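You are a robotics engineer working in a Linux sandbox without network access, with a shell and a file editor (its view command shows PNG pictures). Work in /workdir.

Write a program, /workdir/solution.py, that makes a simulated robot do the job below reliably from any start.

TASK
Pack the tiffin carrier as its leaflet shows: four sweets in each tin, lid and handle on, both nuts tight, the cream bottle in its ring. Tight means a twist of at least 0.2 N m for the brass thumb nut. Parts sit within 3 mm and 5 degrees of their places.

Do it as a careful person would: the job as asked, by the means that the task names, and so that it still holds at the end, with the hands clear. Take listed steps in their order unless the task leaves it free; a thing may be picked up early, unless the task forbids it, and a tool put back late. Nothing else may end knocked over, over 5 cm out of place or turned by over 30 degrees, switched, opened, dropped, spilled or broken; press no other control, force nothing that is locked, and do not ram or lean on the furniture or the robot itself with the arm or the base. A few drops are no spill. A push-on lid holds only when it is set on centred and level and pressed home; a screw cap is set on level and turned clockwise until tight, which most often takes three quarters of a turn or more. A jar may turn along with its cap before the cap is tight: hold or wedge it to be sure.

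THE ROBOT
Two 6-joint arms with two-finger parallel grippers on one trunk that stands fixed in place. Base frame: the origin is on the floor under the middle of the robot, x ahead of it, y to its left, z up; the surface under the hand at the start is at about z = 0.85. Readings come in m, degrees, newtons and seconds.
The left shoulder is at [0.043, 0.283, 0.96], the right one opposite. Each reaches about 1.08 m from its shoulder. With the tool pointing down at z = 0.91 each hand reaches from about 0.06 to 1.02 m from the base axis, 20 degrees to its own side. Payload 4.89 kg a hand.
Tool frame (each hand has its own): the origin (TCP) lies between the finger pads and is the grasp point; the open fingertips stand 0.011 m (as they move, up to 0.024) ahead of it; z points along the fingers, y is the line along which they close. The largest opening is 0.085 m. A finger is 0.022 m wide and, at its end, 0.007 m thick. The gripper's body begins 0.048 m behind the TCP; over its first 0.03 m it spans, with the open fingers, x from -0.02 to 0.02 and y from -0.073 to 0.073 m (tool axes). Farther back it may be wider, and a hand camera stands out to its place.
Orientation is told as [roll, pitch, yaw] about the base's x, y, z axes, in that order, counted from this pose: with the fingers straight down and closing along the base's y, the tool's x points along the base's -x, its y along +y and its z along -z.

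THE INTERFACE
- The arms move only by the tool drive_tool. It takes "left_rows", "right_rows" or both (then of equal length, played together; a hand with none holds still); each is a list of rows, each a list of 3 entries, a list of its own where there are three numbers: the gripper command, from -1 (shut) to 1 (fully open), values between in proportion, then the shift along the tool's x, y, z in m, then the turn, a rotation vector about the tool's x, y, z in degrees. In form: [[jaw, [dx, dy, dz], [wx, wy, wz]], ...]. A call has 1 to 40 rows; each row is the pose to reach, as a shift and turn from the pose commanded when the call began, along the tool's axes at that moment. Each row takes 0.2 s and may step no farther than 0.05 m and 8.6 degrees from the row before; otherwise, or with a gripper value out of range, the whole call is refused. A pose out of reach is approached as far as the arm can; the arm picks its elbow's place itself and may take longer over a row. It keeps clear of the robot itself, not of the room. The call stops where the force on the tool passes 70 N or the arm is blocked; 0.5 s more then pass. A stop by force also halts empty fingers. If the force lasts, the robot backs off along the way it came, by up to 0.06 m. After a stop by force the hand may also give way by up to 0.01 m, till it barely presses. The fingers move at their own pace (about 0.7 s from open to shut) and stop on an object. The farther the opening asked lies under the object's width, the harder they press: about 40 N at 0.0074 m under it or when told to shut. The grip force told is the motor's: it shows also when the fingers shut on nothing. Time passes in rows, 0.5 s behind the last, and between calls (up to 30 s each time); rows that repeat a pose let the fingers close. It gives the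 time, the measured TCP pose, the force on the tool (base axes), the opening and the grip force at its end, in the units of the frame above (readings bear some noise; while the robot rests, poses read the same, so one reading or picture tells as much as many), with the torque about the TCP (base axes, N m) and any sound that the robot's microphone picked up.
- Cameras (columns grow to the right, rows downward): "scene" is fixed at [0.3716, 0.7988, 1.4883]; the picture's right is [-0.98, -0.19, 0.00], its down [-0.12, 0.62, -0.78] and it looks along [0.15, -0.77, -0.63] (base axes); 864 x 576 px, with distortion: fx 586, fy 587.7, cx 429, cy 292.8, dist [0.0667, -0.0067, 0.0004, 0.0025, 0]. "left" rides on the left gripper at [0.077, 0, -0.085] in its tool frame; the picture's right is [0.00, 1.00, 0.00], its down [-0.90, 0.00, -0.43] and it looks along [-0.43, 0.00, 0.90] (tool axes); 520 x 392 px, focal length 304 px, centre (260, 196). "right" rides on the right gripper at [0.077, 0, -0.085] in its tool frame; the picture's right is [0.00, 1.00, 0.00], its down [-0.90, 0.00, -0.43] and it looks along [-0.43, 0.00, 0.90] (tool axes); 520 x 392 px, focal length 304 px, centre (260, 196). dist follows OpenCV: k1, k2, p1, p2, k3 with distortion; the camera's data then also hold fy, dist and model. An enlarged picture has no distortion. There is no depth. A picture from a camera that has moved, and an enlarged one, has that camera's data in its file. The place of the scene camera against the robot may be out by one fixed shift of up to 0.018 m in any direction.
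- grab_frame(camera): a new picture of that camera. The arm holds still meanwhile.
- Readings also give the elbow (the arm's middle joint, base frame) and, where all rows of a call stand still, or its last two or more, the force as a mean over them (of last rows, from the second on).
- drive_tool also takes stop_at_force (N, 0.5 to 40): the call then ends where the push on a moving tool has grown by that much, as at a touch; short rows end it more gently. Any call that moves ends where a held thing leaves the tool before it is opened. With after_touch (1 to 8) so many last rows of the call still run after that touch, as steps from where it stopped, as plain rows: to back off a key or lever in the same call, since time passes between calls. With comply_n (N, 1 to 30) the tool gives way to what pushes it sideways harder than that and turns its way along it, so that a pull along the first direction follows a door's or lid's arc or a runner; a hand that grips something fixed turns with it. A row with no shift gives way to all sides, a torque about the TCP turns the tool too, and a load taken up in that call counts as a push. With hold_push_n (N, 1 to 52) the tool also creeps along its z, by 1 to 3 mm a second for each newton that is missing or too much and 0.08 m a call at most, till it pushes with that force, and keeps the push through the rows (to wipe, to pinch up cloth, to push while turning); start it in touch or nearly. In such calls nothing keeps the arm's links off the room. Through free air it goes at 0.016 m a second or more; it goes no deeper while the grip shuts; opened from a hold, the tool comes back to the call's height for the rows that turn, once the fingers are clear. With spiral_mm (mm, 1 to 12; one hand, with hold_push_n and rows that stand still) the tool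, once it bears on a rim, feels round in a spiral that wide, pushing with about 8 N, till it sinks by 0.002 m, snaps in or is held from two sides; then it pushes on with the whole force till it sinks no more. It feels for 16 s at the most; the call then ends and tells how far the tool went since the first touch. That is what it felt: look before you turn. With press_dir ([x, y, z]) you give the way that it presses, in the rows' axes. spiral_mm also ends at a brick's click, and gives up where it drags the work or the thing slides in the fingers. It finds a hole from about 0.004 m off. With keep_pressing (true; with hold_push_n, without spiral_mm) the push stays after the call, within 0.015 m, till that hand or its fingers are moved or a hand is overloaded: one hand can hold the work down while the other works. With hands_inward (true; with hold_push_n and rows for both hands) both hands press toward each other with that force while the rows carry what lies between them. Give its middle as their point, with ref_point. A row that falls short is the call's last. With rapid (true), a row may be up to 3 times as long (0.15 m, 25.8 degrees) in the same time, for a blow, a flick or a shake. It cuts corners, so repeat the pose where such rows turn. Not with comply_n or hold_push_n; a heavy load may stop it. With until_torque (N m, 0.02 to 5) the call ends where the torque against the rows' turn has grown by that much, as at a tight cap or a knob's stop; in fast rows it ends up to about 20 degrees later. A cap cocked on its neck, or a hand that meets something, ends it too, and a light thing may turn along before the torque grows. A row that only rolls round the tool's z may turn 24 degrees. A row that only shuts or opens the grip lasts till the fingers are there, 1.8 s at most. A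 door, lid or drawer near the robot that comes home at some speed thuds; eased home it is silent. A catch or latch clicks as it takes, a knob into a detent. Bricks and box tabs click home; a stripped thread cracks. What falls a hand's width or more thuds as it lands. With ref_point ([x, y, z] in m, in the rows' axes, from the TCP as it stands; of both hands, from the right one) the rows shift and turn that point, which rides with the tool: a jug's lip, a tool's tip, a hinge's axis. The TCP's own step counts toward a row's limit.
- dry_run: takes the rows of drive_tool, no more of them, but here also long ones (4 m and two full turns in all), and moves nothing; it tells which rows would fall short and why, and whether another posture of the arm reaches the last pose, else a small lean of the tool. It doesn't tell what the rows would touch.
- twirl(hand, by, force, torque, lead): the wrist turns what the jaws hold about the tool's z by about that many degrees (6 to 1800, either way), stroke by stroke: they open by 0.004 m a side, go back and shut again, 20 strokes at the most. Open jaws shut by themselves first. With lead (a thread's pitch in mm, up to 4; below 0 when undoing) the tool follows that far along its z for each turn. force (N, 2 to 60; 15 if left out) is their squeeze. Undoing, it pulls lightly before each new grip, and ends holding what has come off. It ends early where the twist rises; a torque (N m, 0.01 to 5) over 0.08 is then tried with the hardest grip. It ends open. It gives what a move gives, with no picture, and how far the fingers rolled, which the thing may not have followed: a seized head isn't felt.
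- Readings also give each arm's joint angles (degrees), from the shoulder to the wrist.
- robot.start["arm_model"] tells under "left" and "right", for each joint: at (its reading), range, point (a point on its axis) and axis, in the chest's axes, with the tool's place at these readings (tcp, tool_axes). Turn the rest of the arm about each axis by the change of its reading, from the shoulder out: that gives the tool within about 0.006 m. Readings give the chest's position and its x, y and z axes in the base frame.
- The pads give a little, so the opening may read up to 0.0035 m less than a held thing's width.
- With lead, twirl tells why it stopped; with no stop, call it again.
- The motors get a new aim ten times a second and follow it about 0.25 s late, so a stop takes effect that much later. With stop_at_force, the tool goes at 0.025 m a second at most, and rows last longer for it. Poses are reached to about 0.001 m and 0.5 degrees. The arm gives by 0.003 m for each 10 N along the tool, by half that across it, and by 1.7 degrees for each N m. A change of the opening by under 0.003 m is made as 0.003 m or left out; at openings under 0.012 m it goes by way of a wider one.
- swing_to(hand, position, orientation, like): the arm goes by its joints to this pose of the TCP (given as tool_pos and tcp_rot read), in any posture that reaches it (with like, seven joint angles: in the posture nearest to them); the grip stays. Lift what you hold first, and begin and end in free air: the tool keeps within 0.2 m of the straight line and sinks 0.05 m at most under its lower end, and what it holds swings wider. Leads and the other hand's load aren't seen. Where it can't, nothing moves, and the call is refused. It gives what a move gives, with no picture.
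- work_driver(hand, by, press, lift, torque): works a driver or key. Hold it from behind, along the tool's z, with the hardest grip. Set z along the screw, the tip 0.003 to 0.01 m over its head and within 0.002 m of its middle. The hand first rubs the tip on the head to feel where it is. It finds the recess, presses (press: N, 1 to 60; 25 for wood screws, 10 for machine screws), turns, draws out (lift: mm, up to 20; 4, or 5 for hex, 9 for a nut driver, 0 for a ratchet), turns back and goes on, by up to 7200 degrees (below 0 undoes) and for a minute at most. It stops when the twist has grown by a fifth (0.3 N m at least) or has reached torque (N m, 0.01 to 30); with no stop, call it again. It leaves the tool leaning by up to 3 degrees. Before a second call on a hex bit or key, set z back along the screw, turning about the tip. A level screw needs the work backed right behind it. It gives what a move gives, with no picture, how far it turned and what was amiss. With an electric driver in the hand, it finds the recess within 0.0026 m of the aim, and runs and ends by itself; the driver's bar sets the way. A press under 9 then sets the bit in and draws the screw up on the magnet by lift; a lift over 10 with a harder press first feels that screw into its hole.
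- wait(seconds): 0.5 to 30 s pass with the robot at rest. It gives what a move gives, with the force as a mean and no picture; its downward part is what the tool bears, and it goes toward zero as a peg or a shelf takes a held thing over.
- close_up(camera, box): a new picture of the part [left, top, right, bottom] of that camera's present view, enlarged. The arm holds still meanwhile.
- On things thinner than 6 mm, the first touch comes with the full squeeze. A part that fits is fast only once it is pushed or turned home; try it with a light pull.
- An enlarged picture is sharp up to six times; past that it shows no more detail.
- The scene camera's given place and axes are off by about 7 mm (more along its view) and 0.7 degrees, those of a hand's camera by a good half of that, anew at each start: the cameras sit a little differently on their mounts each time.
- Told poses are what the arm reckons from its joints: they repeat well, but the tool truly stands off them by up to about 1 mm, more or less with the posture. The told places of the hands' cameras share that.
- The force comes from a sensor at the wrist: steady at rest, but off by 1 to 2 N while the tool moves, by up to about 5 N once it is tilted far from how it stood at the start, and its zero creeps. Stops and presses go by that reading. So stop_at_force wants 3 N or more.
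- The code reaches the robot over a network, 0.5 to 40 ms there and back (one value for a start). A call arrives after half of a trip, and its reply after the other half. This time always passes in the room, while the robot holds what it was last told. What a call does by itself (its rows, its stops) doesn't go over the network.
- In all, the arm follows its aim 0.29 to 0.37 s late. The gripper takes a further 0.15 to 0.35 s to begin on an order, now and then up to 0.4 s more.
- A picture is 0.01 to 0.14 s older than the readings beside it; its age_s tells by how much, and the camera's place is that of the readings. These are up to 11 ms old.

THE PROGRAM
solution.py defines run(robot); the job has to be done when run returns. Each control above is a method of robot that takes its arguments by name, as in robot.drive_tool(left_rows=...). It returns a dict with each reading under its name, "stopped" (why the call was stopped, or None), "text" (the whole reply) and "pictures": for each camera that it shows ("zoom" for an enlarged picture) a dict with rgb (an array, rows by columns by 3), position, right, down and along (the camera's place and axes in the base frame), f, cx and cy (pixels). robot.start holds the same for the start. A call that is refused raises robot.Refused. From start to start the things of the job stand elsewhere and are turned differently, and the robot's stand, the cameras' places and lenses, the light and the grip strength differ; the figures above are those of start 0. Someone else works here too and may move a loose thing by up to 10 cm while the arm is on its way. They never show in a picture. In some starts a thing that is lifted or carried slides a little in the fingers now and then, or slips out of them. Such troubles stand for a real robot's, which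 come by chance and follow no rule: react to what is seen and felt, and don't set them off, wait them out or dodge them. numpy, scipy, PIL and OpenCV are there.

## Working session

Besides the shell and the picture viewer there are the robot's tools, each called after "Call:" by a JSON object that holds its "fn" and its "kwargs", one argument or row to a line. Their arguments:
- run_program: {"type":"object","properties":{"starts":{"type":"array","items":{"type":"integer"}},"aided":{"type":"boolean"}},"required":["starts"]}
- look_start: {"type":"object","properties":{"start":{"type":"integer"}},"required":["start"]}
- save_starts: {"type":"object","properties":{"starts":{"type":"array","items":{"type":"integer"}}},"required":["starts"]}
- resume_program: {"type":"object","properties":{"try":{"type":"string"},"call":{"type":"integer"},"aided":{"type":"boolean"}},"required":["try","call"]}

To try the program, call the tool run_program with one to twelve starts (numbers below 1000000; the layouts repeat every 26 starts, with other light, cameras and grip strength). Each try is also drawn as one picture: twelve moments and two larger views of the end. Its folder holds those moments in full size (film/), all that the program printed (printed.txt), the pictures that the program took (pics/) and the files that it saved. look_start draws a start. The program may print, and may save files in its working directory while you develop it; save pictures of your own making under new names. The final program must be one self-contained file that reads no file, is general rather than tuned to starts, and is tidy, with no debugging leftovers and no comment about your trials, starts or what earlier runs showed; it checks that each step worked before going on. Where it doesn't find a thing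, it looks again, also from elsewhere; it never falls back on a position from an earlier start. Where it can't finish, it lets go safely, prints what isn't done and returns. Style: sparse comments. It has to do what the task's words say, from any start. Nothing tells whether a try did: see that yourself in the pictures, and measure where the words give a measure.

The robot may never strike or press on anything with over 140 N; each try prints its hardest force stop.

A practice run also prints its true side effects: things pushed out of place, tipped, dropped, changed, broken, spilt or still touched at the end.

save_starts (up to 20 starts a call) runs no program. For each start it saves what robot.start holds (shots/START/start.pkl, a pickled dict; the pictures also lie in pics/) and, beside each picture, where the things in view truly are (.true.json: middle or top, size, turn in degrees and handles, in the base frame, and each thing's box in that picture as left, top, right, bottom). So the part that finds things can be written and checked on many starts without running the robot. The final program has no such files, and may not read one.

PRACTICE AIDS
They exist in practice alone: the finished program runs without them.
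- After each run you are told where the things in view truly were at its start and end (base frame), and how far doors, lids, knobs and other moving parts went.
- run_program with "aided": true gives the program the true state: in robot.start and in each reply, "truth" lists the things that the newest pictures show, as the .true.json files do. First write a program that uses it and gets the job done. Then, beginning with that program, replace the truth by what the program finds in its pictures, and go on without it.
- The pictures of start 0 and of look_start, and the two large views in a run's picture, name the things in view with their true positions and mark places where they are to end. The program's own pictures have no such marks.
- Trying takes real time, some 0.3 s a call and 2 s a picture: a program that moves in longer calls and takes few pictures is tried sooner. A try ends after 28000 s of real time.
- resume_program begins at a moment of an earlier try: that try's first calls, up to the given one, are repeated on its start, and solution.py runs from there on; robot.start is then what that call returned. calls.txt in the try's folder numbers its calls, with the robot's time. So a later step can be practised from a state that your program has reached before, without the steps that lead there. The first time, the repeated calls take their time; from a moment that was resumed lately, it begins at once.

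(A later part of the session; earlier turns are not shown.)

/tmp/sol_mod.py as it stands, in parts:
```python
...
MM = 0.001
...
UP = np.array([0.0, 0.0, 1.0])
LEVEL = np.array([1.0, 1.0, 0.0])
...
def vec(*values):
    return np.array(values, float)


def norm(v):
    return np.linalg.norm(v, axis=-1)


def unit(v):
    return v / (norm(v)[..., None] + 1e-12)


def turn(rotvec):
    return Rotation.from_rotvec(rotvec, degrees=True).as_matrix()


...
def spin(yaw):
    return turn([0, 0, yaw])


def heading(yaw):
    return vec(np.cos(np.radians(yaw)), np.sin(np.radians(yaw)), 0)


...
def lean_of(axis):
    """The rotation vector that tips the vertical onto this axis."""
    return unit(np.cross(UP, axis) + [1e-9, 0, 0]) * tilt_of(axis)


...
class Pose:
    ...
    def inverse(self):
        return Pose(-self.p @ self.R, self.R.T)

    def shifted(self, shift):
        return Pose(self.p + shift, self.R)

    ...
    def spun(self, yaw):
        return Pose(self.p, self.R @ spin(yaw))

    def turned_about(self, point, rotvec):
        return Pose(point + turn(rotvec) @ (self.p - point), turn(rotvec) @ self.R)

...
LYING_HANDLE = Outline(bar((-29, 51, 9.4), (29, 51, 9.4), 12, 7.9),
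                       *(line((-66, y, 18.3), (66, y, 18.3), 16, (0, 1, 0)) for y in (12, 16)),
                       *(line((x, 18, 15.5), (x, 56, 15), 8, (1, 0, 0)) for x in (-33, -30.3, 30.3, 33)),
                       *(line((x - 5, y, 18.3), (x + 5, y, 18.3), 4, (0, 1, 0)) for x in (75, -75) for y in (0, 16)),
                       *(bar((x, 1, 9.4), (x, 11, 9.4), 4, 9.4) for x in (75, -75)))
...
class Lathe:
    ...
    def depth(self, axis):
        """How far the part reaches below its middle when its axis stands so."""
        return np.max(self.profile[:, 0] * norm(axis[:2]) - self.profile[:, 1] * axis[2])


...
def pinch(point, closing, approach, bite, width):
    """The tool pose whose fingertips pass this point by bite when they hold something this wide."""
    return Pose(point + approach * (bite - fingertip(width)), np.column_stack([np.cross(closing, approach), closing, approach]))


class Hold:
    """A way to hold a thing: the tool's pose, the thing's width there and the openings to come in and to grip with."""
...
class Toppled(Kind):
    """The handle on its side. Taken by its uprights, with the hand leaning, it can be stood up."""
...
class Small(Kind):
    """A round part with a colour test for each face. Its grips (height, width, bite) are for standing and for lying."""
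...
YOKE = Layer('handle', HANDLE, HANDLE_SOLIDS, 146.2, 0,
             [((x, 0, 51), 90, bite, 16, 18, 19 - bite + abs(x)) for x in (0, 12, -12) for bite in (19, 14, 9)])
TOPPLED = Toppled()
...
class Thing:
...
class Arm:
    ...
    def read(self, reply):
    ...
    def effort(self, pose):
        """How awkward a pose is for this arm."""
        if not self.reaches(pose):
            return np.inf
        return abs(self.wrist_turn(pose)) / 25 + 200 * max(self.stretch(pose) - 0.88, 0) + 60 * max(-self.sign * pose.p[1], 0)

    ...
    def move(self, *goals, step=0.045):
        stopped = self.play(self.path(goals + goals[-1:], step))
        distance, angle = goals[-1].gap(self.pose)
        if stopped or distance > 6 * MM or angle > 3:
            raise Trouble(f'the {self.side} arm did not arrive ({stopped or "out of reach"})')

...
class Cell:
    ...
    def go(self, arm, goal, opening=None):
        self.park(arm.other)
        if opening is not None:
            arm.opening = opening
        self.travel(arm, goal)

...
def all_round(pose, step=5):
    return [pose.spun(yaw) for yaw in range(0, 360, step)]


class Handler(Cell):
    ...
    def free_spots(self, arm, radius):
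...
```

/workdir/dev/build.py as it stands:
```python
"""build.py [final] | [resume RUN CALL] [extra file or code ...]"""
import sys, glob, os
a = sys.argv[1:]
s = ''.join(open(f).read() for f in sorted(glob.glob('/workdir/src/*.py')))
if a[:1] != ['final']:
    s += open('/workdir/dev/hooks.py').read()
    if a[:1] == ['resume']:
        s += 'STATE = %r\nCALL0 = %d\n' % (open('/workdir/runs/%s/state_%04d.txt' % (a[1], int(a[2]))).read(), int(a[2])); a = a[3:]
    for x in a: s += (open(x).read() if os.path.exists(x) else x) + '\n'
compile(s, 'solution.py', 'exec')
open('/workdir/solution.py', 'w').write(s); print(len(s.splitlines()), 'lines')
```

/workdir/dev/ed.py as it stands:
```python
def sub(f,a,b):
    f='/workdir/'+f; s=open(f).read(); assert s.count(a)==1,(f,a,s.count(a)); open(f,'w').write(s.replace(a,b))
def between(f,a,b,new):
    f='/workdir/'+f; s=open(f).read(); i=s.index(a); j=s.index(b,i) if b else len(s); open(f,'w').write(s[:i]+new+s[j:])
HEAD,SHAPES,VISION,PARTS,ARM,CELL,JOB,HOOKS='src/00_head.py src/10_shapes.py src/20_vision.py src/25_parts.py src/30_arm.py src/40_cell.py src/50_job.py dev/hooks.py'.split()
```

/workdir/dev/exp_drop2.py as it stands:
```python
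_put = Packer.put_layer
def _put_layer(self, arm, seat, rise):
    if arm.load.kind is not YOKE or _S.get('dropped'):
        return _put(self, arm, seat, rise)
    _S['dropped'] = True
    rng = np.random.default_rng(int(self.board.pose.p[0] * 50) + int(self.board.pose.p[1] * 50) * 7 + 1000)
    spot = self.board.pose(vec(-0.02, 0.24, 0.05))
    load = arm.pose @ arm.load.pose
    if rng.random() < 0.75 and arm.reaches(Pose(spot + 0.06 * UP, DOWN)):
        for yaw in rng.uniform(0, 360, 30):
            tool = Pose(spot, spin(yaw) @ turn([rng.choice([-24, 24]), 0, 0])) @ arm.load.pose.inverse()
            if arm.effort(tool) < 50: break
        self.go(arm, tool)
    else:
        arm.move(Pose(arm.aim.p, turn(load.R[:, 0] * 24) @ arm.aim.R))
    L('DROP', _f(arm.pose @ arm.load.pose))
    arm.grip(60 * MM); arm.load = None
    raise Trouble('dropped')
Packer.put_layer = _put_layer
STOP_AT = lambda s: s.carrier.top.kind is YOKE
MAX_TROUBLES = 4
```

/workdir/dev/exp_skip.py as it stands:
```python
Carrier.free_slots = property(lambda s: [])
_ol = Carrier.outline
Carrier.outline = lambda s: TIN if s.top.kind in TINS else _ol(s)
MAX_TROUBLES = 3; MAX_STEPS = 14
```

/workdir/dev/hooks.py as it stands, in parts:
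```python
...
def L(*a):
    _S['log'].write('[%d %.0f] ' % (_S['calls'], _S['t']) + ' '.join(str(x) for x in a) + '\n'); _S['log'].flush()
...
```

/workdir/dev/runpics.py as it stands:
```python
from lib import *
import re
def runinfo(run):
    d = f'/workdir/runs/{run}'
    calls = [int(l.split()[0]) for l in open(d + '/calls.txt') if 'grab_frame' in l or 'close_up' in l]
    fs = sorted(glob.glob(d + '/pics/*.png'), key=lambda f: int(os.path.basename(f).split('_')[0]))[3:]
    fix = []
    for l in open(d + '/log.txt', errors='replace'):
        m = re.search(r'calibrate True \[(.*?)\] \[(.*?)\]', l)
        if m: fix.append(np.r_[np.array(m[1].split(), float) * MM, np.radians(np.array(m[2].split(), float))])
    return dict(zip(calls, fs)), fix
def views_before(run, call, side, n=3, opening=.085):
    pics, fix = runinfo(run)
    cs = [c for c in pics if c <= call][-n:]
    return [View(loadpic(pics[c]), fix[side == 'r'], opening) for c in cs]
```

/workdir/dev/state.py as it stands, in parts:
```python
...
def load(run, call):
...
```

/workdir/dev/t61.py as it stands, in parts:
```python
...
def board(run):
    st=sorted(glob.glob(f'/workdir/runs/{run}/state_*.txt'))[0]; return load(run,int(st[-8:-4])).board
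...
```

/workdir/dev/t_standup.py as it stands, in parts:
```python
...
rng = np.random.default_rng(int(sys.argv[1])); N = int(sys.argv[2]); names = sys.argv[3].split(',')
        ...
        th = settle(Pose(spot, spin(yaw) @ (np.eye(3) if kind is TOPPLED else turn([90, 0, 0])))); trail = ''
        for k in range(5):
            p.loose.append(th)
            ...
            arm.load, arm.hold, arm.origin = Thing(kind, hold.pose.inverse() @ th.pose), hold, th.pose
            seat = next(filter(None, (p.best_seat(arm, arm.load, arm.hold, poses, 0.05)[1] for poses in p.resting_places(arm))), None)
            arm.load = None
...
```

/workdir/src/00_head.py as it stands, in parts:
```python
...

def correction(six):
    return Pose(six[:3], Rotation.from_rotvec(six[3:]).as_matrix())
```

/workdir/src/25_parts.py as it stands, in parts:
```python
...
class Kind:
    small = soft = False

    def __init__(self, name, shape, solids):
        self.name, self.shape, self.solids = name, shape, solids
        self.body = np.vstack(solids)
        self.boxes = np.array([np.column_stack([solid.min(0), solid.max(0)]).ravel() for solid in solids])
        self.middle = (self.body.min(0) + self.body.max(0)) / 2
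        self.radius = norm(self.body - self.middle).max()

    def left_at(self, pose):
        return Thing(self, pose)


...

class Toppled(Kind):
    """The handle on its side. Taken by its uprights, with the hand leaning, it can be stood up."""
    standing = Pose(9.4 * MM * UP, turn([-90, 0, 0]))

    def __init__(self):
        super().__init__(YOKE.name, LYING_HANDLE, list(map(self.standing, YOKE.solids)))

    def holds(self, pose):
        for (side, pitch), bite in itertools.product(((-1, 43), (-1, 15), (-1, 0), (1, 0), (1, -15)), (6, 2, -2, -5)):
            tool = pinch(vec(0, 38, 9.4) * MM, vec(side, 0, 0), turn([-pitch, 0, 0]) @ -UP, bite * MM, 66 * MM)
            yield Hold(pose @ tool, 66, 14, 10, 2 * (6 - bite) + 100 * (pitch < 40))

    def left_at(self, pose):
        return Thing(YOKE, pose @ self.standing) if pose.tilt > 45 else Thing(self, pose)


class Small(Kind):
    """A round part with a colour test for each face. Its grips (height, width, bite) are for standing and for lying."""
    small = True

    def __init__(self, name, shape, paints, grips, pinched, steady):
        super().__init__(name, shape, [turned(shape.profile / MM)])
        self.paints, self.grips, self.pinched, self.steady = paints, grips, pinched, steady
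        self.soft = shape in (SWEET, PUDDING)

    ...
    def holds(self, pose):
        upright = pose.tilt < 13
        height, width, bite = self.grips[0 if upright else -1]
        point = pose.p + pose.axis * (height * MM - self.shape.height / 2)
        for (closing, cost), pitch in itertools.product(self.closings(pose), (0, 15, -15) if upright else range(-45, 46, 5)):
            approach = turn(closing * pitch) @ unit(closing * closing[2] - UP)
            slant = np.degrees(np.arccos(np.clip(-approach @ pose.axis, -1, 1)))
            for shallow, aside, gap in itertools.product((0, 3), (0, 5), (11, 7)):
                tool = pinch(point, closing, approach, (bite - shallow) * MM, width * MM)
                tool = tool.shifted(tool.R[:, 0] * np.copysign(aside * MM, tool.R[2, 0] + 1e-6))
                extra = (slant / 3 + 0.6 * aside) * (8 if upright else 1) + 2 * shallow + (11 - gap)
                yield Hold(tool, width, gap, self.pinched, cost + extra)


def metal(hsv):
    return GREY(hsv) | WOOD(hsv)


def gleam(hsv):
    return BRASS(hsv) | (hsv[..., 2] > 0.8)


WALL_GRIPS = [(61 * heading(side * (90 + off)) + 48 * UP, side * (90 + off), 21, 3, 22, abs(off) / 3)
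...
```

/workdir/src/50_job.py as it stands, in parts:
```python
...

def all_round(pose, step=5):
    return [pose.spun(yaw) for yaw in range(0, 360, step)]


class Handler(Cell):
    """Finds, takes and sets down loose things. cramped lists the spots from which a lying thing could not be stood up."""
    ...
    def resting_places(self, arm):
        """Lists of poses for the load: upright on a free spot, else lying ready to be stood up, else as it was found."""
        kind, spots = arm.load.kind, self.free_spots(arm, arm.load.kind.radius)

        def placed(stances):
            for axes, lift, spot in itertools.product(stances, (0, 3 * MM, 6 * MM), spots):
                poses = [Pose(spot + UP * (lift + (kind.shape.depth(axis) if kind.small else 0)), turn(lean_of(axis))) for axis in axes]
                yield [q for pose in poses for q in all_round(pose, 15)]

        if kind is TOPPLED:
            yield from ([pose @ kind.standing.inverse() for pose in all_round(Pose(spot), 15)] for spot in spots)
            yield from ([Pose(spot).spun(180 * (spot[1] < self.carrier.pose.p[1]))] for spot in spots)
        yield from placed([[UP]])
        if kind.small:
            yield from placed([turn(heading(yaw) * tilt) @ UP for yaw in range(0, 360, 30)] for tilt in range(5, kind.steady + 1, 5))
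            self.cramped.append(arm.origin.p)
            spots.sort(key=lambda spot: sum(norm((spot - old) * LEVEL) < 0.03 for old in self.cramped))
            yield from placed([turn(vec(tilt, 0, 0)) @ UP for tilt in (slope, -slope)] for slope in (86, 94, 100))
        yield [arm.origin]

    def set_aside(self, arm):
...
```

```bash
cd /workdir; sed -i 's/rng.choice(\[-24, 24\])/rng.choice([-44, 44])/; s/vec(-0.02, 0.24, 0.05)/vec(-0.02, 0.24, 0.02)/; s/load.R\[:, 0\] \* 24/load.R[:, 0] * (24 if load.p[0] < 0.45 else 40 * np.sign(load.R[1, 0]))/' dev/exp_drop2.py; python3 dev/build.py dev/exp_skip.py dev/exp_drop2.py 'MAX_STEPS=11'
```

```text
2110 lines
```

Call:
{"fn": "run_program", "kwargs": {
  "starts": [250,243,234,245]
}}

```text
start 250: the program ran to its end; ended at 592 s after 536 calls; force stops 0; side effects: none; picture: runs/045_start250/film.png
truly, at the start (base frame, m): tiffin frame middle [0.653, 0.023, 0.945], turned -92.0 degrees; green tiffin tin middle [0.659, 0.368, 0.882], turned 178.0 degrees; coconut pudding middle [0.601, -0.392, 0.865], turned 174.0 degrees; coconut pudding middle [0.558, -0.306, 0.868], turned 119.0 degrees; coconut pudding middle [0.502, -0.158, 0.868], turned -19.0 degrees; coconut pudding middle [0.519, 0.051, 0.868], turned 159.0 degrees; yellow tiffin tin middle [0.62, 0.205, 0.882], turned 0.0 degrees; golden yolk sweet middle [0.573, -0.237, 0.871], turned 101.0 degrees; golden yolk sweet middle [0.631, -0.247, 0.871], turned 107.0 degrees; golden yolk sweet middle [0.631, -0.181, 0.871], turned 124.0 degrees; golden yolk sweet middle [0.631, -0.115, 0.871], turned 141.0 degrees; pink tiffin tin middle [0.458, -0.285, 0.882], turned -90.0 degrees; flower dumpling middle [0.368, -0.153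, 0.865], turned 97.0 degrees; flower dumpling middle [0.695, -0.247, 0.871], turned 107.0 degrees; flower dumpling middle [0.695, -0.181, 0.871], turned 124.0 degrees; flower dumpling middle [0.733, -0.122, 0.867], turned 40.0 degrees
truly, at the end (base frame, m): tiffin frame middle [0.653, 0.023, 0.945], turned -92.0 degrees; green tiffin tin middle [0.677, 0.022, 0.888], turned 88.0 degrees; coconut pudding middle [0.601, -0.392, 0.865], turned 174.0 degrees; coconut pudding middle [0.558, -0.306, 0.868], turned 119.0 degrees; coconut pudding middle [0.502, -0.158, 0.868], turned -19.0 degrees; yellow tiffin tin middle [0.677, 0.022, 0.932], turned -92.0 degrees; golden yolk sweet middle [0.573, -0.237, 0.871], turned 101.0 degrees; golden yolk sweet middle [0.631, -0.247, 0.871], turned 107.0 degrees; golden yolk sweet middle [0.631, -0.181, 0.871], turned 124.0 degrees; golden yolk sweet middle [0.631, -0.115, 0.871], turned 141.0 degrees; pink tiffin tin middle [0.677, 0.022, 0.976], turned -92.0 degrees; flower dumpling middle [0.368, -0.153, 0.865], turned 97.0 degrees; flower dumpling middle [0.695, -0.247, 0.871], turned 107.0 degrees; flower dumpling middle [0.695, -0.181, 0.871], turned 124.0 degrees; flower dumpling middle [0.733, -0.122, 0.867], turned 40.0 degrees; blue tiffin lid middle [0.677, 0.022, 1.005], turned -92.0 degrees
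Looking again: dropped

start 243: the program ran to its end; ended at 416 s after 423 calls; force stops 0; side effects: none; picture: runs/045_start243/film.png
truly, at the start (base frame, m): tiffin frame middle [0.691, -0.12, 0.945], turned -90.0 degrees; green tiffin tin middle [0.809, 0.239, 0.882], turned -20.0 degrees; coconut pudding middle [0.514, -0.368, 0.868], turned 162.0 degrees; coconut pudding middle [0.817, -0.475, 0.868], turned 97.0 degrees; coconut pudding middle [0.569, -0.069, 0.868], turned 72.0 degrees; coconut pudding middle [0.642, -0.248, 0.868], turned 161.0 degrees; yellow tiffin tin middle [0.72, 0.055, 0.882], turned 0.0 degrees; golden yolk sweet middle [0.461, -0.254, 0.865], turned -67.0 degrees; golden yolk sweet middle [0.731, -0.397, 0.871], turned 107.0 degrees; golden yolk sweet middle [0.704, -0.239, 0.871], turned -171.0 degrees; golden yolk sweet middle [0.779, -0.252, 0.871], turned 154.0 degrees; pink tiffin tin middle [0.527, -0.503, 0.882], turned 112.0 degrees; flower dumpling middle [0.761, -0.463, 0.871], turned -122.0 degrees; flower dumpling middle [0.866, -0.418, 0.863], turned 14.0 degrees; flower dumpling middle [0.833, -0.326, 0.867], turned -95.0 degrees; flower dumpling middle [0.844, -0.276, 0.863], turned 0.0 degrees
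truly, at the end (base frame, m): tiffin frame middle [0.691, -0.12, 0.945], turned -90.0 degrees; green tiffin tin middle [0.714, -0.119, 0.888], turned -90.0 degrees; coconut pudding middle [0.514, -0.368, 0.868], turned 162.0 degrees; coconut pudding middle [0.817, -0.475, 0.868], turned 97.0 degrees; coconut pudding middle [0.569, -0.069, 0.868], turned 72.0 degrees; coconut pudding middle [0.642, -0.248, 0.868], turned 161.0 degrees; yellow tiffin tin middle [0.715, -0.119, 0.932], turned 90.0 degrees; golden yolk sweet middle [0.461, -0.254, 0.865], turned -67.0 degrees; golden yolk sweet middle [0.731, -0.397, 0.871], turned 107.0 degrees; golden yolk sweet middle [0.704, -0.239, 0.871], turned -171.0 degrees; golden yolk sweet middle [0.779, -0.252, 0.871], turned 154.0 degrees; pink tiffin tin middle [0.716, -0.12, 0.976], turned -90.0 degrees; flower dumpling middle [0.761, -0.463, 0.871], turned -122.0 degrees; flower dumpling middle [0.866, -0.418, 0.863], turned 14.0 degrees; flower dumpling middle [0.833, -0.326, 0.867], turned -95.0 degrees; flower dumpling middle [0.844, -0.276, 0.863], turned 0.0 degrees
Looking again: dropped

start 234: the program ran to its end; ended at 429 s after 432 calls; force stops 0; side effects: none; picture: runs/045_start234/film.png
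truly, at the start (base frame, m): tiffin frame middle [0.641, -0.02, 0.945], turned -90.0 degrees; green tiffin tin middle [0.745, 0.326, 0.882], turned -3.0 degrees; coconut pudding middle [0.753, -0.393, 0.868], turned 162.0 degrees; coconut pudding middle [0.627, -0.43, 0.864], turned 136.0 degrees; coconut pudding middle [0.558, -0.153, 0.868], turned 10.0 degrees; coconut pudding middle [0.433, -0.014, 0.865], turned -98.0 degrees; yellow tiffin tin middle [0.67, 0.155, 0.882], turned 0.0 degrees; golden yolk sweet middle [0.681, -0.363, 0.871], turned 90.0 degrees; golden yolk sweet middle [0.656, -0.291, 0.871], turned -108.0 degrees; golden yolk sweet middle [0.784, -0.245, 0.867], turned -84.0 degrees; golden yolk sweet middle [0.686, -0.214, 0.871], turned 31.0 degrees; pink tiffin tin middle [0.495, -0.359, 0.882], turned 90.0 degrees; flower dumpling middle [0.578, -0.233, 0.871], turned -159.0 degrees; flower dumpling middle [0.728, -0.278, 0.871], turned 89.0 degrees; flower dumpling middle [0.788, -0.104, 0.863], turned -104.0 degrees; flower dumpling middle [0.745, -0.165, 0.871], turned 141.0 degrees
truly, at the end (base frame, m): tiffin frame middle [0.641, -0.02, 0.945], turned -90.0 degrees; green tiffin tin middle [0.666, -0.021, 0.888], turned -90.0 degrees; coconut pudding middle [0.753, -0.393, 0.868], turned 162.0 degrees; coconut pudding middle [0.627, -0.43, 0.864], turned 136.0 degrees; coconut pudding middle [0.558, -0.153, 0.868], turned 10.0 degrees; coconut pudding middle [0.433, -0.014, 0.865], turned -98.0 degrees; yellow tiffin tin middle [0.665, -0.021, 0.932], turned 90.0 degrees; golden yolk sweet middle [0.681, -0.363, 0.871], turned 90.0 degrees; golden yolk sweet middle [0.656, -0.291, 0.871], turned -108.0 degrees; golden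 yolk sweet middle [0.784, -0.245, 0.867], turned -84.0 degrees; golden yolk sweet middle [0.686, -0.214, 0.871], turned 31.0 degrees; pink tiffin tin middle [0.666, -0.02, 0.976], turned -90.0 degrees; flower dumpling middle [0.578, -0.233, 0.871], turned -159.0 degrees; flower dumpling middle [0.728, -0.278, 0.871], turned 89.0 degrees; flower dumpling middle [0.788, -0.104, 0.863], turned -104.0 degrees; flower dumpling middle [0.745, -0.165, 0.871], turned 141.0 degrees
Looking again: dropped

start 245: the program ran to its end; ended at 588 s after 554 calls; force stops 0; side effects: none; picture: runs/045_start245/film.png
truly, at the start (base frame, m): tiffin frame middle [0.691, 0.03, 0.945], turned -90.0 degrees; green tiffin tin middle [0.798, 0.421, 0.882], turned -117.0 degrees; coconut pudding middle [0.681, -0.382, 0.864], turned 25.0 degrees; coconut pudding middle [0.655, -0.296, 0.868], turned -159.0 degrees; coconut pudding middle [0.667, -0.181, 0.868], turned 124.0 degrees; coconut pudding middle [0.525, 0.107, 0.868], turned 112.0 degrees; yellow tiffin tin middle [0.72, 0.205, 0.882], turned 0.0 degrees; golden yolk sweet middle [0.739, -0.331, 0.871], turned -14.0 degrees; golden yolk sweet middle [0.726, -0.268, 0.871], turned 70.0 degrees; golden yolk sweet middle [0.731, -0.181, 0.871], turned 124.0 degrees; golden yolk sweet middle [0.753, -0.122, 0.871], turned -106.0 degrees; pink tiffin tin middle [0.536, -0.359, 0.882], turned -79.0 degrees; flower dumpling middle [0.6, -0.145, 0.871], turned 108.0 degrees; flower dumpling middle [0.795, -0.247, 0.871], turned 107.0 degrees; flower dumpling middle [0.832, -0.152, 0.867], turned -79.0 degrees; flower dumpling middle [0.814, -0.057, 0.871], turned 179.0 degrees
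truly, at the end (base frame, m): tiffin frame middle [0.691, 0.03, 0.945], turned -90.0 degrees; green tiffin tin middle [0.716, 0.031, 0.888], turned 90.0 degrees; coconut pudding middle [0.681, -0.382, 0.864], turned 25.0 degrees; coconut pudding middle [0.655, -0.296, 0.868], turned -159.0 degrees; coconut pudding middle [0.667, -0.181, 0.868], turned 124.0 degrees; coconut pudding middle [0.525, 0.107, 0.868], turned 112.0 degrees; yellow tiffin tin middle [0.715, 0.029, 0.932], turned 90.0 degrees; golden yolk sweet middle [0.739, -0.331, 0.871], turned -14.0 degrees; golden yolk sweet middle [0.726, -0.268, 0.871], turned 70.0 degrees; golden yolk sweet middle [0.731, -0.181, 0.871], turned 124.0 degrees; golden yolk sweet middle [0.753, -0.122, 0.871], turned -106.0 degrees; pink tiffin tin middle [0.716, 0.03, 0.976], turned 90.0 degrees; flower dumpling middle [0.6, -0.145, 0.871], turned 108.0 degrees; flower dumpling middle [0.795, -0.247, 0.871], turned 107.0 degrees; flower dumpling middle [0.832, -0.152, 0.867], turned -79.0 degrees; flower dumpling middle [0.814, -0.057, 0.871], turned 179.0 degrees
Looking again: dropped
```

```bash
cd /workdir; for s in 250 243 234 245; do echo "== $s"; sed -n '/DROP/,$p' runs/045_start$s/log.txt | grep -E "DROP|seek|set_aside|TROUBLE|trouble|check_layer|exit|Error|regard_load" | cut -c1-150 | head -24; done
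```

```text
== 250
[295 316] DROP (413.7 -79.5 923.0 t23.7 y89.9)
[296 318] TROUBLE -> dropped
[406 386] seek right handle (417.3 -77.3 862.9 t17.6 y91.2) hold [375. -78. 871.] yaw 1 lean [  1. -18.   0.] cpu 1.4
[413 397] regard_load handle (-38.0 -0.4 23.7 t176.9 y90.2) w 65.9 sq 26.0 cpu 0.1
[415 402] regard_load handle (-37.1 -0.1 23.5 t176.2 y90.1) w 65.9 sq 26.5 cpu 0.1
[418 408] set_aside (630.2 239.4 857.3 t0.2 y135.1) cpu 0.2
[431 426] seek left handle (630.3 240.2 858.9 t5.3 y135.3) hold [604. 214. 876.] yaw 45 lean [-7.  7.  0.] cpu 0.6
[437 436] regard_load handle (-38.3 0.0 14.6 t171.0 y89.9) w 65.9 sq 26.4 cpu 0.1
[439 443] regard_load handle (-38.2 0.3 14.6 t169.8 y89.7) w 65.9 sq 26.1 cpu 0.1
[442 450] set_aside (630.2 239.9 857.1 t0.2 y-0.1) cpu 0.2
[454 463] seek left handle (630.5 240.6 858.7 t4.3 y-0.3) hold [631. 293. 878.] yaw 90 lean [-47.   0.   0.] cpu 0.7
[460 475] regard_load handle (22.4 -0.1 51.6 t139.8 y-89.9) w 65.9 sq 25.9 cpu 0.1
[462 478] regard_load handle (22.8 -0.3 51.7 t140.2 y-89.8) w 65.9 sq 25.5 cpu 0.1
[465 485] set_aside (630.0 239.5 859.1 t0.2 y0.2) cpu 0.2
[477 498] seek left handle (630.1 240.5 858.4 t4.2 y0.3) hold [630. 293. 878.] yaw 90 lean [-47.  -0.   0.] cpu 0.5
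[484 510] regard_load handle (22.6 -0.2 51.7 t139.6 y-89.8) w 65.9 sq 25.7 cpu 0.1
[486 514] regard_load handle (22.7 -0.2 51.6 t140.0 y-89.8) w 65.9 sq 25.7 cpu 0.1
[489 520] set_aside (629.9 240.2 858.6 t0.2 y-0.1) cpu 0.2
[501 534] seek left handle (629.9 240.8 859.1 t4.3 y-0.2) hold [630. 293. 878.] yaw 90 lean [-47.   0.   0.] cpu 0.5
[507 546] regard_load handle (22.3 -0.5 51.8 t139.5 y-89.9) w 65.9 sq 25.9 cpu 0.1
[509 549] regard_load handle (22.3 -0.0 52.1 t140.0 y-89.9) w 65.9 sq 25.9 cpu 0.1
[512 556] set_aside (630.6 239.7 858.5 t0.4 y0.1) cpu 0.2
[524 570] seek left handle (630.5 240.4 859.0 t4.3 y0.2) hold [630. 293. 878.] yaw 90 lean [-47.  -0.   0.] cpu 0.5
[531 582] regard_load handle (22.6 0.1 52.0 t139.5 y-89.9) w 65.9 sq 25.6 cpu 0.1
== 243
[297 315] DROP (635.6 120.0 878.6 t44.2 y-67.8)
[298 317] TROUBLE -> dropped
[403 385] seek right handle (628.2 116.9 858.1 t0.3 y113.0) hold [628. 117. 914.] yaw 113 lean [ 0. -0.  0.] cpu 0.8
[409 397] regard_load handle (0.4 0.0 56.9 t179.4 y179.8) w 15.5 sq 18.7 cpu 0.1
[411 400] regard_load handle (0.3 -0.4 57.2 t179.4 y-180.0) w 15.5 sq 18.9 cpu 0.1
[423 416]  fit check_layer (715.9 -120.1 1004.5 t0.6 y90.2) moved [ 0.3 -0.3  0.3] 0.6 share 0.87
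[423 416] exit
== 234
[303 333] DROP (584.2 220.2 878.3 t44.0 y-3.3)
[304 335] TROUBLE -> dropped
[406 395] seek left handle (582.1 211.9 858.0 t0.3 y176.8) hold [570. 212. 914.] yaw -3 lean [ 0. -0.  0.] cpu 1.1
[412 405] regard_load handle (-12.3 -0.7 54.8 t178.2 y-0.0) w 15.7 sq 25.1 cpu 0.1
[414 409] regard_load handle (-11.7 -2.1 54.6 t177.8 y0.1) w 15.7 sq 24.6 cpu 0.0
[419 413] regard_load handle (-12.8 -2.3 54.8 t177.1 y0.1) w 15.7 sq 24.7 cpu 0.1
[432 430]  fit check_layer (664.7 -19.9 1004.2 t0.8 y90.3) moved [ 0.  -0.5 -0. ] 0.8 share 0.81
[432 430] exit
== 245
[299 319] DROP (485.5 -38.7 931.3 t40.9 y98.4)
[300 322] TROUBLE -> dropped
[411 387] seek right handle (517.7 -39.5 863.8 t17.5 y96.5) hold [474. -45. 876.] yaw 6 lean [  2. -17.   0.] cpu 1.4
[418 398] regard_load handle (-37.5 -0.1 25.1 t177.0 y89.8) w 66.0 sq 19.8 cpu 0.1
[420 403] regard_load handle (-37.0 0.0 25.1 t176.4 y89.9) w 66.0 sq 20.0 cpu 0.1
[423 409] set_aside (669.8 240.2 858.1 t0.2 y134.8) cpu 0.2
[438 427] seek left handle (669.7 240.5 859.8 t6.4 y135.4) hold [644. 214. 876.] yaw 45 lean [-6.  6.  0.] cpu 0.5
[445 437] regard_load handle (-37.1 -0.0 15.7 t173.3 y90.1) w 66.0 sq 21.0 cpu 0.1
[447 444] regard_load handle (-37.2 0.9 16.1 t172.3 y89.8) w 66.0 sq 20.5 cpu 0.1
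[450 451] set_aside (740.7 250.3 857.3 t0.4 y0.1) cpu 0.2
[464 464] seek left handle (740.8 250.9 859.1 t4.4 y-0.2) hold [741. 287. 876.] yaw -90 lean [11.  0.  0.] cpu 0.5
[471 475] regard_load handle (-38.0 0.4 14.8 t171.9 y90.4) w 66.0 sq 19.9 cpu 0.1
[473 478] regard_load handle (-38.8 0.4 15.0 t170.7 y90.3) w 66.0 sq 19.4 cpu 0.1
[476 485] set_aside (739.9 250.0 857.4 t0.3 y0.2) cpu 0.2
[490 498] seek left handle (740.3 250.7 858.7 t4.3 y0.2) hold [740. 287. 876.] yaw -90 lean [11.  0.  0.] cpu 0.5
[497 510] regard_load handle (-37.7 0.4 14.5 t172.2 y90.2) w 66.0 sq 19.8 cpu 0.1
[499 513] regard_load handle (-38.9 0.7 15.0 t170.5 y90.1) w 66.0 sq 19.7 cpu 0.1
[502 519] set_aside (740.2 249.8 857.1 t0.1 y0.1) cpu 0.2
[516 532] seek left handle (740.0 250.4 859.1 t4.3 y0.1) hold [740. 287. 876.] yaw -90 lean [11.  0.  0.] cpu 0.5
[523 544] regard_load handle (-37.9 0.4 14.8 t172.6 y90.3) w 66.0 sq 19.8 cpu 0.1
[525 547] regard_load handle (-39.1 0.7 14.8 t170.9 y90.2) w 66.0 sq 19.6 cpu 0.1
[528 553] set_aside (740.6 249.8 856.9 t0.3 y0.2) cpu 0.2
[542 566] seek left handle (739.9 250.2 859.1 t4.4 y-0.4) hold [740. 287. 876.] yaw -90 lean [11. -0.  0.] cpu 0.5
[549 578] regard_load handle (-37.8 0.7 14.7 t172.4 y90.2) w 66.0 sq 19.9 cpu 0.1
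```

```bash
cd /workdir/dev; export OMP_NUM_THREADS=1 OPENBLAS_NUM_THREADS=1; python3 - <<'E'
from ed import *
between(JOB, "        kind, spots = arm.load.kind, self.free_spots(arm, arm.load.kind.radius)\n", "        yield [arm.origin]\n", '''        standing, lying = arm.load.kind.placings()
        spots = self.free_spots(arm, arm.load.kind.radius)
        yield from ([pose.shifted(spot) for pose in poses] for poses in standing for spot in spots)
        self.cramped.append(arm.origin.p)
        spots.sort(key=lambda spot: sum(norm((spot - old) * LEVEL) < 0.03 for old in self.cramped))
        yield from ([pose.shifted(spot) for pose in poses] for poses in lying for spot in spots)
''')
sub(JOB, '''def all_round(pose, step=5):
    return [pose.spun(yaw) for yaw in range(0, 360, step)]


''', '')
sub(HEAD, '''def correction(six):''', '''def all_round(pose, step=5):
    return [pose.spun(yaw) for yaw in range(0, 360, step)]


def correction(six):''')
sub(PARTS, '''    small = soft = False
''', '''    small = soft = False
    lifts = 0, 3 * MM, 6 * MM
''')
sub(PARTS, '''    def left_at(self, pose):
        return Thing(self, pose)
''', '''    def placings(self):
        """Lists of poses over a spot, the best first: those that leave it standing, and those that leave it lying."""
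        return [all_round(Pose(UP * lift), 15) for lift in self.lifts], []

    def left_at(self, pose):
        return Thing(self, pose)
''')
between(PARTS, "class Toppled(Kind):", "class Small(Kind):", '''class Toppled(Kind):
    """The handle on its side. Taken by its uprights and turned nearly upright, it rights itself on its heavy base."""
    standing = Pose(9.4 * MM * UP, turn([-90, 0, 0]))

    def __init__(self):
        super().__init__(YOKE.name, LYING_HANDLE, list(map(self.standing, YOKE.solids)))

    def holds(self, pose):
        slants = (-1, 43, 0), (-1, 30, 15), (-1, 15, 100), (-1, 0, 100), (1, 0, 100), (1, -15, 100)
        for (side, pitch, cost), bite in itertools.product(slants, (6, 2, -2, -5)):
            tool = pinch(vec(0, 38, 9.4) * MM, vec(side, 0, 0), turn([-pitch, 0, 0]) @ -UP, bite * MM, 66 * MM)
            yield Hold(pose @ tool, 66, 14, 10, cost + 2 * (6 - bite))

    def placings(self):
        flat = all_round(Pose([0, 0, 0]), 15)
        return [[Pose(pose.p, pose.R @ turn([roll, 0, 0])) for pose in flat] for roll in (90, 80, 70)], [flat[::12], flat]

    def left_at(self, pose):
        return Thing(YOKE, Pose((pose @ self.standing).p, spin(pose.yaw))) if pose.tilt > 45 else Thing(self, pose)


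''')
sub(PARTS, '''                yield Hold(tool, width, gap, self.pinched, cost + extra)
''', '''                yield Hold(tool, width, gap, self.pinched, cost + extra)

    def placings(self):
        def poses(stances):
            return [[q for axis in axes for q in all_round(Pose(UP * (lift + self.shape.depth(axis)), turn(lean_of(axis))), 15)]
                    for axes in stances for lift in self.lifts]

        leaning = [[turn(heading(yaw) * tilt) @ UP for yaw in range(0, 360, 30)] for tilt in range(5, self.steady + 1, 5)]
        lying = [[turn(vec(tilt, 0, 0)) @ UP for tilt in (slope, -slope)] for slope in (86, 94, 100)]
        return poses([[UP]] + leaning), poses(lying)
''')
sub('dev/t_standup.py', "            seat = next(filter", "            if kind is TOPPLED: arm.load.pose = hold.pose.inverse() @ th.pose.turned_about(th.pose(vec(0, 38, 9.4) * MM), th.pose.R[:, 0] * 4)\n            seat = next(filter")
sub('dev/t_standup.py', "for k in range(5):", "for k in range(7):")
E
timeout 300 python3 t_standup.py 1 48 handle;  timeout 270 python3 t_standup.py 5 32 bottle
```

```text
handle U0 LLLLLU0 LLLU0 U0 U0 U0 LLLU0 U0 U0 LLLLU0 LLLU0 LLLLLLU0 U0 LLLLU0 U0 U0 U0 U0 U0 LLLLLU0 LLLLLU0 U0 U0 U0 U0 LLLLLU0 LLU0 U0 LLLLLU0 LLLU0 U0 U0 LLLLU0 U0 U0 U0 U0 U0 U0 U0 U0 LLLLU0 U0 U0 U0 LLLLU0 LLLU0 U0 22s
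bottle U0 LU0 U4 U0 U0 LU0 LU0 LLU0 LU0 LU0 U0 U4 U0 U0 U0 U0 LU0 U0 LU0 LU0 LU4 U0 U0 U0 U0 U0 LU0 LLU0 LU4 U0 U0 U0 57s
```

```bash
cd /workdir/dev; export OMP_NUM_THREADS=1 OPENBLAS_NUM_THREADS=1; python3 - <<'E'
from ed import *
sub(JOB, '''        yield from ([pose.shifted(spot) for pose in poses] for poses in lying for spot in spots)
''', '''        if arm.load.kind is TOPPLED:  # grip away from the carrier, so that a leaning hand has room
            yield from ([Pose(spot).spun(180 * (spot[1] < self.carrier.pose.p[1]))] for spot in spots)
        yield from ([pose.shifted(spot) for pose in poses] for poses in lying for spot in spots)
''')
sub(PARTS, "[flat[::12], flat]", "[flat]")
E
timeout 300 python3 t_standup.py 1 48 handle; cd ..; python3 - <<'E'
s=open('dev/exp_drop2.py').read()
a=s.index("    if rng.random() < 0.75"); b=s.index("    L('DROP'")
s=s[:a]+'''    if load.p[0] < self.board.pose.p[0] - 0.08:
        arm.move(Pose(arm.aim.p, turn(load.R[:, 0] * (24 if load.p[0] < 0.45 else 40) * np.sign(load.R[1, 0])) @ arm.aim.R))
    else:
        spot = self.board.pose(vec(-0.02, 0.24, 0.03))
        for yaw in rng.uniform(0, 360, 60):
            tool = Pose(spot, spin(yaw) @ turn([rng.choice([-48, 48]), 0, 0])) @ arm.load.pose.inverse()
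            if arm.effort(tool) < 50: break
        self.go(arm, tool)
        arm.move(tool.turned_about(spot, unit(lean_of(-tool.axis)) * 20))
'''+s[b:]
open('dev/exp_drop2.py','w').write(s)
E
python3 dev/build.py dev/exp_skip.py dev/exp_drop2.py 'MAX_STEPS=11'
```

```text
handle U0 LU0 LU0 U0 U0 U0 LU0 U0 U0 LU0 LU0 LU0 U0 LU0 U0 U0 U0 U0 U0 LU0 LU0 U0 U0 U0 U0 LU0 LU0 U0 LU0 LU0 U0 U0 LU0 U0 U0 U0 U0 U0 U0 U0 U0 LU0 U0 U0 U0 LU0 LU0 U0 11s
2123 lines
```

Call:
{"fn": "run_program", "kwargs": {
  "starts": [250,243,239,245]
}}

```text
start 250: the program ran to its end; ended at 466 s after 455 calls; force stops 0; side effects: none; picture: runs/046_start250/film.png
truly, at the start (base frame, m): tiffin frame middle [0.653, 0.023, 0.945], turned -92.0 degrees; green tiffin tin middle [0.659, 0.368, 0.882], turned 178.0 degrees; coconut pudding middle [0.601, -0.392, 0.865], turned 174.0 degrees; coconut pudding middle [0.558, -0.306, 0.868], turned 119.0 degrees; coconut pudding middle [0.502, -0.158, 0.868], turned -19.0 degrees; coconut pudding middle [0.519, 0.051, 0.868], turned 159.0 degrees; yellow tiffin tin middle [0.62, 0.205, 0.882], turned 0.0 degrees; golden yolk sweet middle [0.573, -0.237, 0.871], turned 101.0 degrees; golden yolk sweet middle [0.631, -0.247, 0.871], turned 107.0 degrees; golden yolk sweet middle [0.631, -0.181, 0.871], turned 124.0 degrees; golden yolk sweet middle [0.631, -0.115, 0.871], turned 141.0 degrees; pink tiffin tin middle [0.458, -0.285, 0.882], turned -90.0 degrees; flower dumpling middle [0.368, -0.153, 0.865], turned 97.0 degrees; flower dumpling middle [0.695, -0.247, 0.871], turned 107.0 degrees; flower dumpling middle [0.695, -0.181, 0.871], turned 124.0 degrees; flower dumpling middle [0.733, -0.122, 0.867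], turned 40.0 degrees
truly, at the end (base frame, m): tiffin frame middle [0.653, 0.022, 0.945], turned -92.0 degrees; green tiffin tin middle [0.676, 0.021, 0.888], turned 88.0 degrees; coconut pudding middle [0.601, -0.392, 0.865], turned 174.0 degrees; coconut pudding middle [0.558, -0.306, 0.868], turned 119.0 degrees; coconut pudding middle [0.502, -0.158, 0.868], turned -19.0 degrees; coconut pudding middle [0.519, 0.051, 0.868], turned 159.0 degrees; yellow tiffin tin middle [0.677, 0.021, 0.932], turned -92.0 degrees; golden yolk sweet middle [0.573, -0.237, 0.871], turned 101.0 degrees; golden yolk sweet middle [0.631, -0.247, 0.871], turned 107.0 degrees; golden yolk sweet middle [0.631, -0.181, 0.871], turned 124.0 degrees; golden yolk sweet middle [0.631, -0.115, 0.871], turned 141.0 degrees; pink tiffin tin middle [0.677, 0.021, 0.976], turned -92.0 degrees; flower dumpling middle [0.368, -0.153, 0.865], turned 97.0 degrees; flower dumpling middle [0.695, -0.247, 0.871], turned 107.0 degrees; flower dumpling middle [0.695, -0.181, 0.871], turned 124.0 degrees; flower dumpling middle [0.733, -0.122, 0.867], turned 40.0 degrees
Looking again: dropped

start 243: the program ran to its end; ended at 427 s after 442 calls; force stops 0; side effects: none; picture: runs/046_start243/film.png
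truly, at the start (base frame, m): tiffin frame middle [0.691, -0.12, 0.945], turned -90.0 degrees; green tiffin tin middle [0.809, 0.239, 0.882], turned -20.0 degrees; coconut pudding middle [0.514, -0.368, 0.868], turned 162.0 degrees; coconut pudding middle [0.817, -0.475, 0.868], turned 97.0 degrees; coconut pudding middle [0.569, -0.069, 0.868], turned 72.0 degrees; coconut pudding middle [0.642, -0.248, 0.868], turned 161.0 degrees; yellow tiffin tin middle [0.72, 0.055, 0.882], turned 0.0 degrees; golden yolk sweet middle [0.461, -0.254, 0.865], turned -67.0 degrees; golden yolk sweet middle [0.731, -0.397, 0.871], turned 107.0 degrees; golden yolk sweet middle [0.704, -0.239, 0.871], turned -171.0 degrees; golden yolk sweet middle [0.779, -0.252, 0.871], turned 154.0 degrees; pink tiffin tin middle [0.527, -0.503, 0.882], turned 112.0 degrees; flower dumpling middle [0.761, -0.463, 0.871], turned -122.0 degrees; flower dumpling middle [0.866, -0.418, 0.863], turned 14.0 degrees; flower dumpling middle [0.833, -0.326, 0.867], turned -95.0 degrees; flower dumpling middle [0.844, -0.276, 0.863], turned 0.0 degrees
truly, at the end (base frame, m): tiffin frame middle [0.698, -0.133, 0.945], turned -94.0 degrees; green tiffin tin middle [0.721, -0.135, 0.888], turned -94.0 degrees; coconut pudding middle [0.514, -0.368, 0.868], turned 162.0 degrees; coconut pudding middle [0.817, -0.475, 0.868], turned 97.0 degrees; coconut pudding middle [0.569, -0.069, 0.868], turned 72.0 degrees; coconut pudding middle [0.642, -0.248, 0.868], turned 161.0 degrees; yellow tiffin tin middle [0.721, -0.135, 0.932], turned 86.0 degrees; golden yolk sweet middle [0.461, -0.254, 0.865], turned -67.0 degrees; golden yolk sweet middle [0.731, -0.397, 0.871], turned 107.0 degrees; golden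 yolk sweet middle [0.704, -0.239, 0.871], turned -171.0 degrees; golden yolk sweet middle [0.779, -0.252, 0.871], turned 154.0 degrees; pink tiffin tin middle [0.722, -0.136, 0.976], turned -94.0 degrees; flower dumpling middle [0.761, -0.463, 0.871], turned -122.0 degrees; flower dumpling middle [0.866, -0.418, 0.863], turned 14.0 degrees; flower dumpling middle [0.833, -0.326, 0.867], turned -95.0 degrees; flower dumpling middle [0.844, -0.276, 0.863], turned 0.0 degrees
Looking again: the right arm did not arrive (stopped in row 4 (right hand): the arm was blocked (hand on something outside); the commanded pose is now the measured one)

start 239: the program ran to its end; ended at 571 s after 602 calls; force stops 0; side effects: none; picture: runs/046_start239/film.png
truly, at the start (base frame, m): tiffin frame middle [0.591, -0.07, 0.945], turned -90.0 degrees; green tiffin tin middle [0.614, 0.291, 0.882], turned -80.0 degrees; coconut pudding middle [0.702, -0.42, 0.868], turned 78.0 degrees; coconut pudding middle [0.553, -0.354, 0.868], turned 77.0 degrees; coconut pudding middle [0.484, -0.278, 0.868], turned -165.0 degrees; coconut pudding middle [0.515, -0.216, 0.868], turned 37.0 degrees; yellow tiffin tin middle [0.62, 0.105, 0.882], turned 0.0 degrees; golden yolk sweet middle [0.631, -0.413, 0.871], turned 90.0 degrees; golden yolk sweet middle [0.631, -0.347, 0.871], turned 107.0 degrees; golden yolk sweet middle [0.734, -0.133, 0.867], turned 65.0 degrees; golden yolk sweet middle [0.615, -0.194, 0.871], turned -76.0 degrees; pink tiffin tin middle [0.443, -0.454, 0.882], turned -87.0 degrees; flower dumpling middle [0.543, -0.466, 0.871], turned 162.0 degrees; flower dumpling middle [0.765, -0.356, 0.863], turned 105.0 degrees; flower dumpling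 middle [0.695, -0.281, 0.871], turned 124.0 degrees; flower dumpling middle [0.714, -0.216, 0.871], turned -4.0 degrees
truly, at the end (base frame, m): tiffin frame middle [0.591, -0.07, 0.945], turned -90.0 degrees; green tiffin tin middle [0.615, -0.07, 0.888], turned -90.0 degrees; coconut pudding middle [0.702, -0.42, 0.868], turned 78.0 degrees; coconut pudding middle [0.553, -0.354, 0.868], turned 77.0 degrees; coconut pudding middle [0.484, -0.278, 0.868], turned -165.0 degrees; coconut pudding middle [0.515, -0.216, 0.868], turned 37.0 degrees; yellow tiffin tin middle [0.615, -0.07, 0.932], turned 90.0 degrees; golden yolk sweet middle [0.631, -0.413, 0.871], turned 90.0 degrees; golden yolk sweet middle [0.631, -0.347, 0.871], turned 107.0 degrees; golden yolk sweet middle [0.734, -0.133, 0.867], turned 65.0 degrees; golden yolk sweet middle [0.615, -0.194, 0.871], turned -76.0 degrees; pink tiffin tin middle [0.615, -0.07, 0.976], turned 90.0 degrees; flower dumpling middle [0.543, -0.466, 0.871], turned 162.0 degrees; flower dumpling middle [0.765, -0.356, 0.863], turned 105.0 degrees; flower dumpling middle [0.695, -0.281, 0.871], turned 124.0 degrees; flower dumpling middle [0.714, -0.216, 0.871], turned -4.0 degrees
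Looking again: dropped
Looking again: the next part was not found where it can be taken

start 245: the program ran to its end; ended at 465 s after 460 calls; force stops 0; side effects: none; picture: runs/046_start245/film.png
truly, at the start (base frame, m): tiffin frame middle [0.691, 0.03, 0.945], turned -90.0 degrees; green tiffin tin middle [0.798, 0.421, 0.882], turned -117.0 degrees; coconut pudding middle [0.681, -0.382, 0.864], turned 25.0 degrees; coconut pudding middle [0.655, -0.296, 0.868], turned -159.0 degrees; coconut pudding middle [0.667, -0.181, 0.868], turned 124.0 degrees; coconut pudding middle [0.525, 0.107, 0.868], turned 112.0 degrees; yellow tiffin tin middle [0.72, 0.205, 0.882], turned 0.0 degrees; golden yolk sweet middle [0.739, -0.331, 0.871], turned -14.0 degrees; golden yolk sweet middle [0.726, -0.268, 0.871], turned 70.0 degrees; golden yolk sweet middle [0.731, -0.181, 0.871], turned 124.0 degrees; golden yolk sweet middle [0.753, -0.122, 0.871], turned -106.0 degrees; pink tiffin tin middle [0.536, -0.359, 0.882], turned -79.0 degrees; flower dumpling middle [0.6, -0.145, 0.871], turned 108.0 degrees; flower dumpling middle [0.795, -0.247, 0.871], turned 107.0 degrees; flower dumpling middle [0.832, -0.152, 0.867], turned -79.0 degrees; flower dumpling middle [0.814, -0.057, 0.871], turned 179.0 degrees
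truly, at the end (base frame, m): tiffin frame middle [0.691, 0.03, 0.945], turned -90.0 degrees; green tiffin tin middle [0.715, 0.03, 0.888], turned 90.0 degrees; coconut pudding middle [0.681, -0.382, 0.864], turned 25.0 degrees; coconut pudding middle [0.655, -0.296, 0.868], turned -159.0 degrees; coconut pudding middle [0.667, -0.181, 0.868], turned 124.0 degrees; coconut pudding middle [0.525, 0.107, 0.868], turned 112.0 degrees; yellow tiffin tin middle [0.715, 0.03, 0.932], turned 90.0 degrees; golden yolk sweet middle [0.739, -0.331, 0.871], turned -14.0 degrees; golden yolk sweet middle [0.726, -0.268, 0.871], turned 70.0 degrees; golden yolk sweet middle [0.731, -0.181, 0.871], turned 124.0 degrees; golden yolk sweet middle [0.753, -0.122, 0.871], turned -106.0 degrees; pink tiffin tin middle [0.716, 0.03, 0.976], turned 90.0 degrees; flower dumpling middle [0.6, -0.145, 0.871], turned 108.0 degrees; flower dumpling middle [0.795, -0.247, 0.871], turned 107.0 degrees; flower dumpling middle [0.814, -0.057, 0.871], turned 179.0 degrees; blue tiffin lid middle [0.715, 0.03, 1.005], turned -90.0 degrees
Looking again: dropped
```

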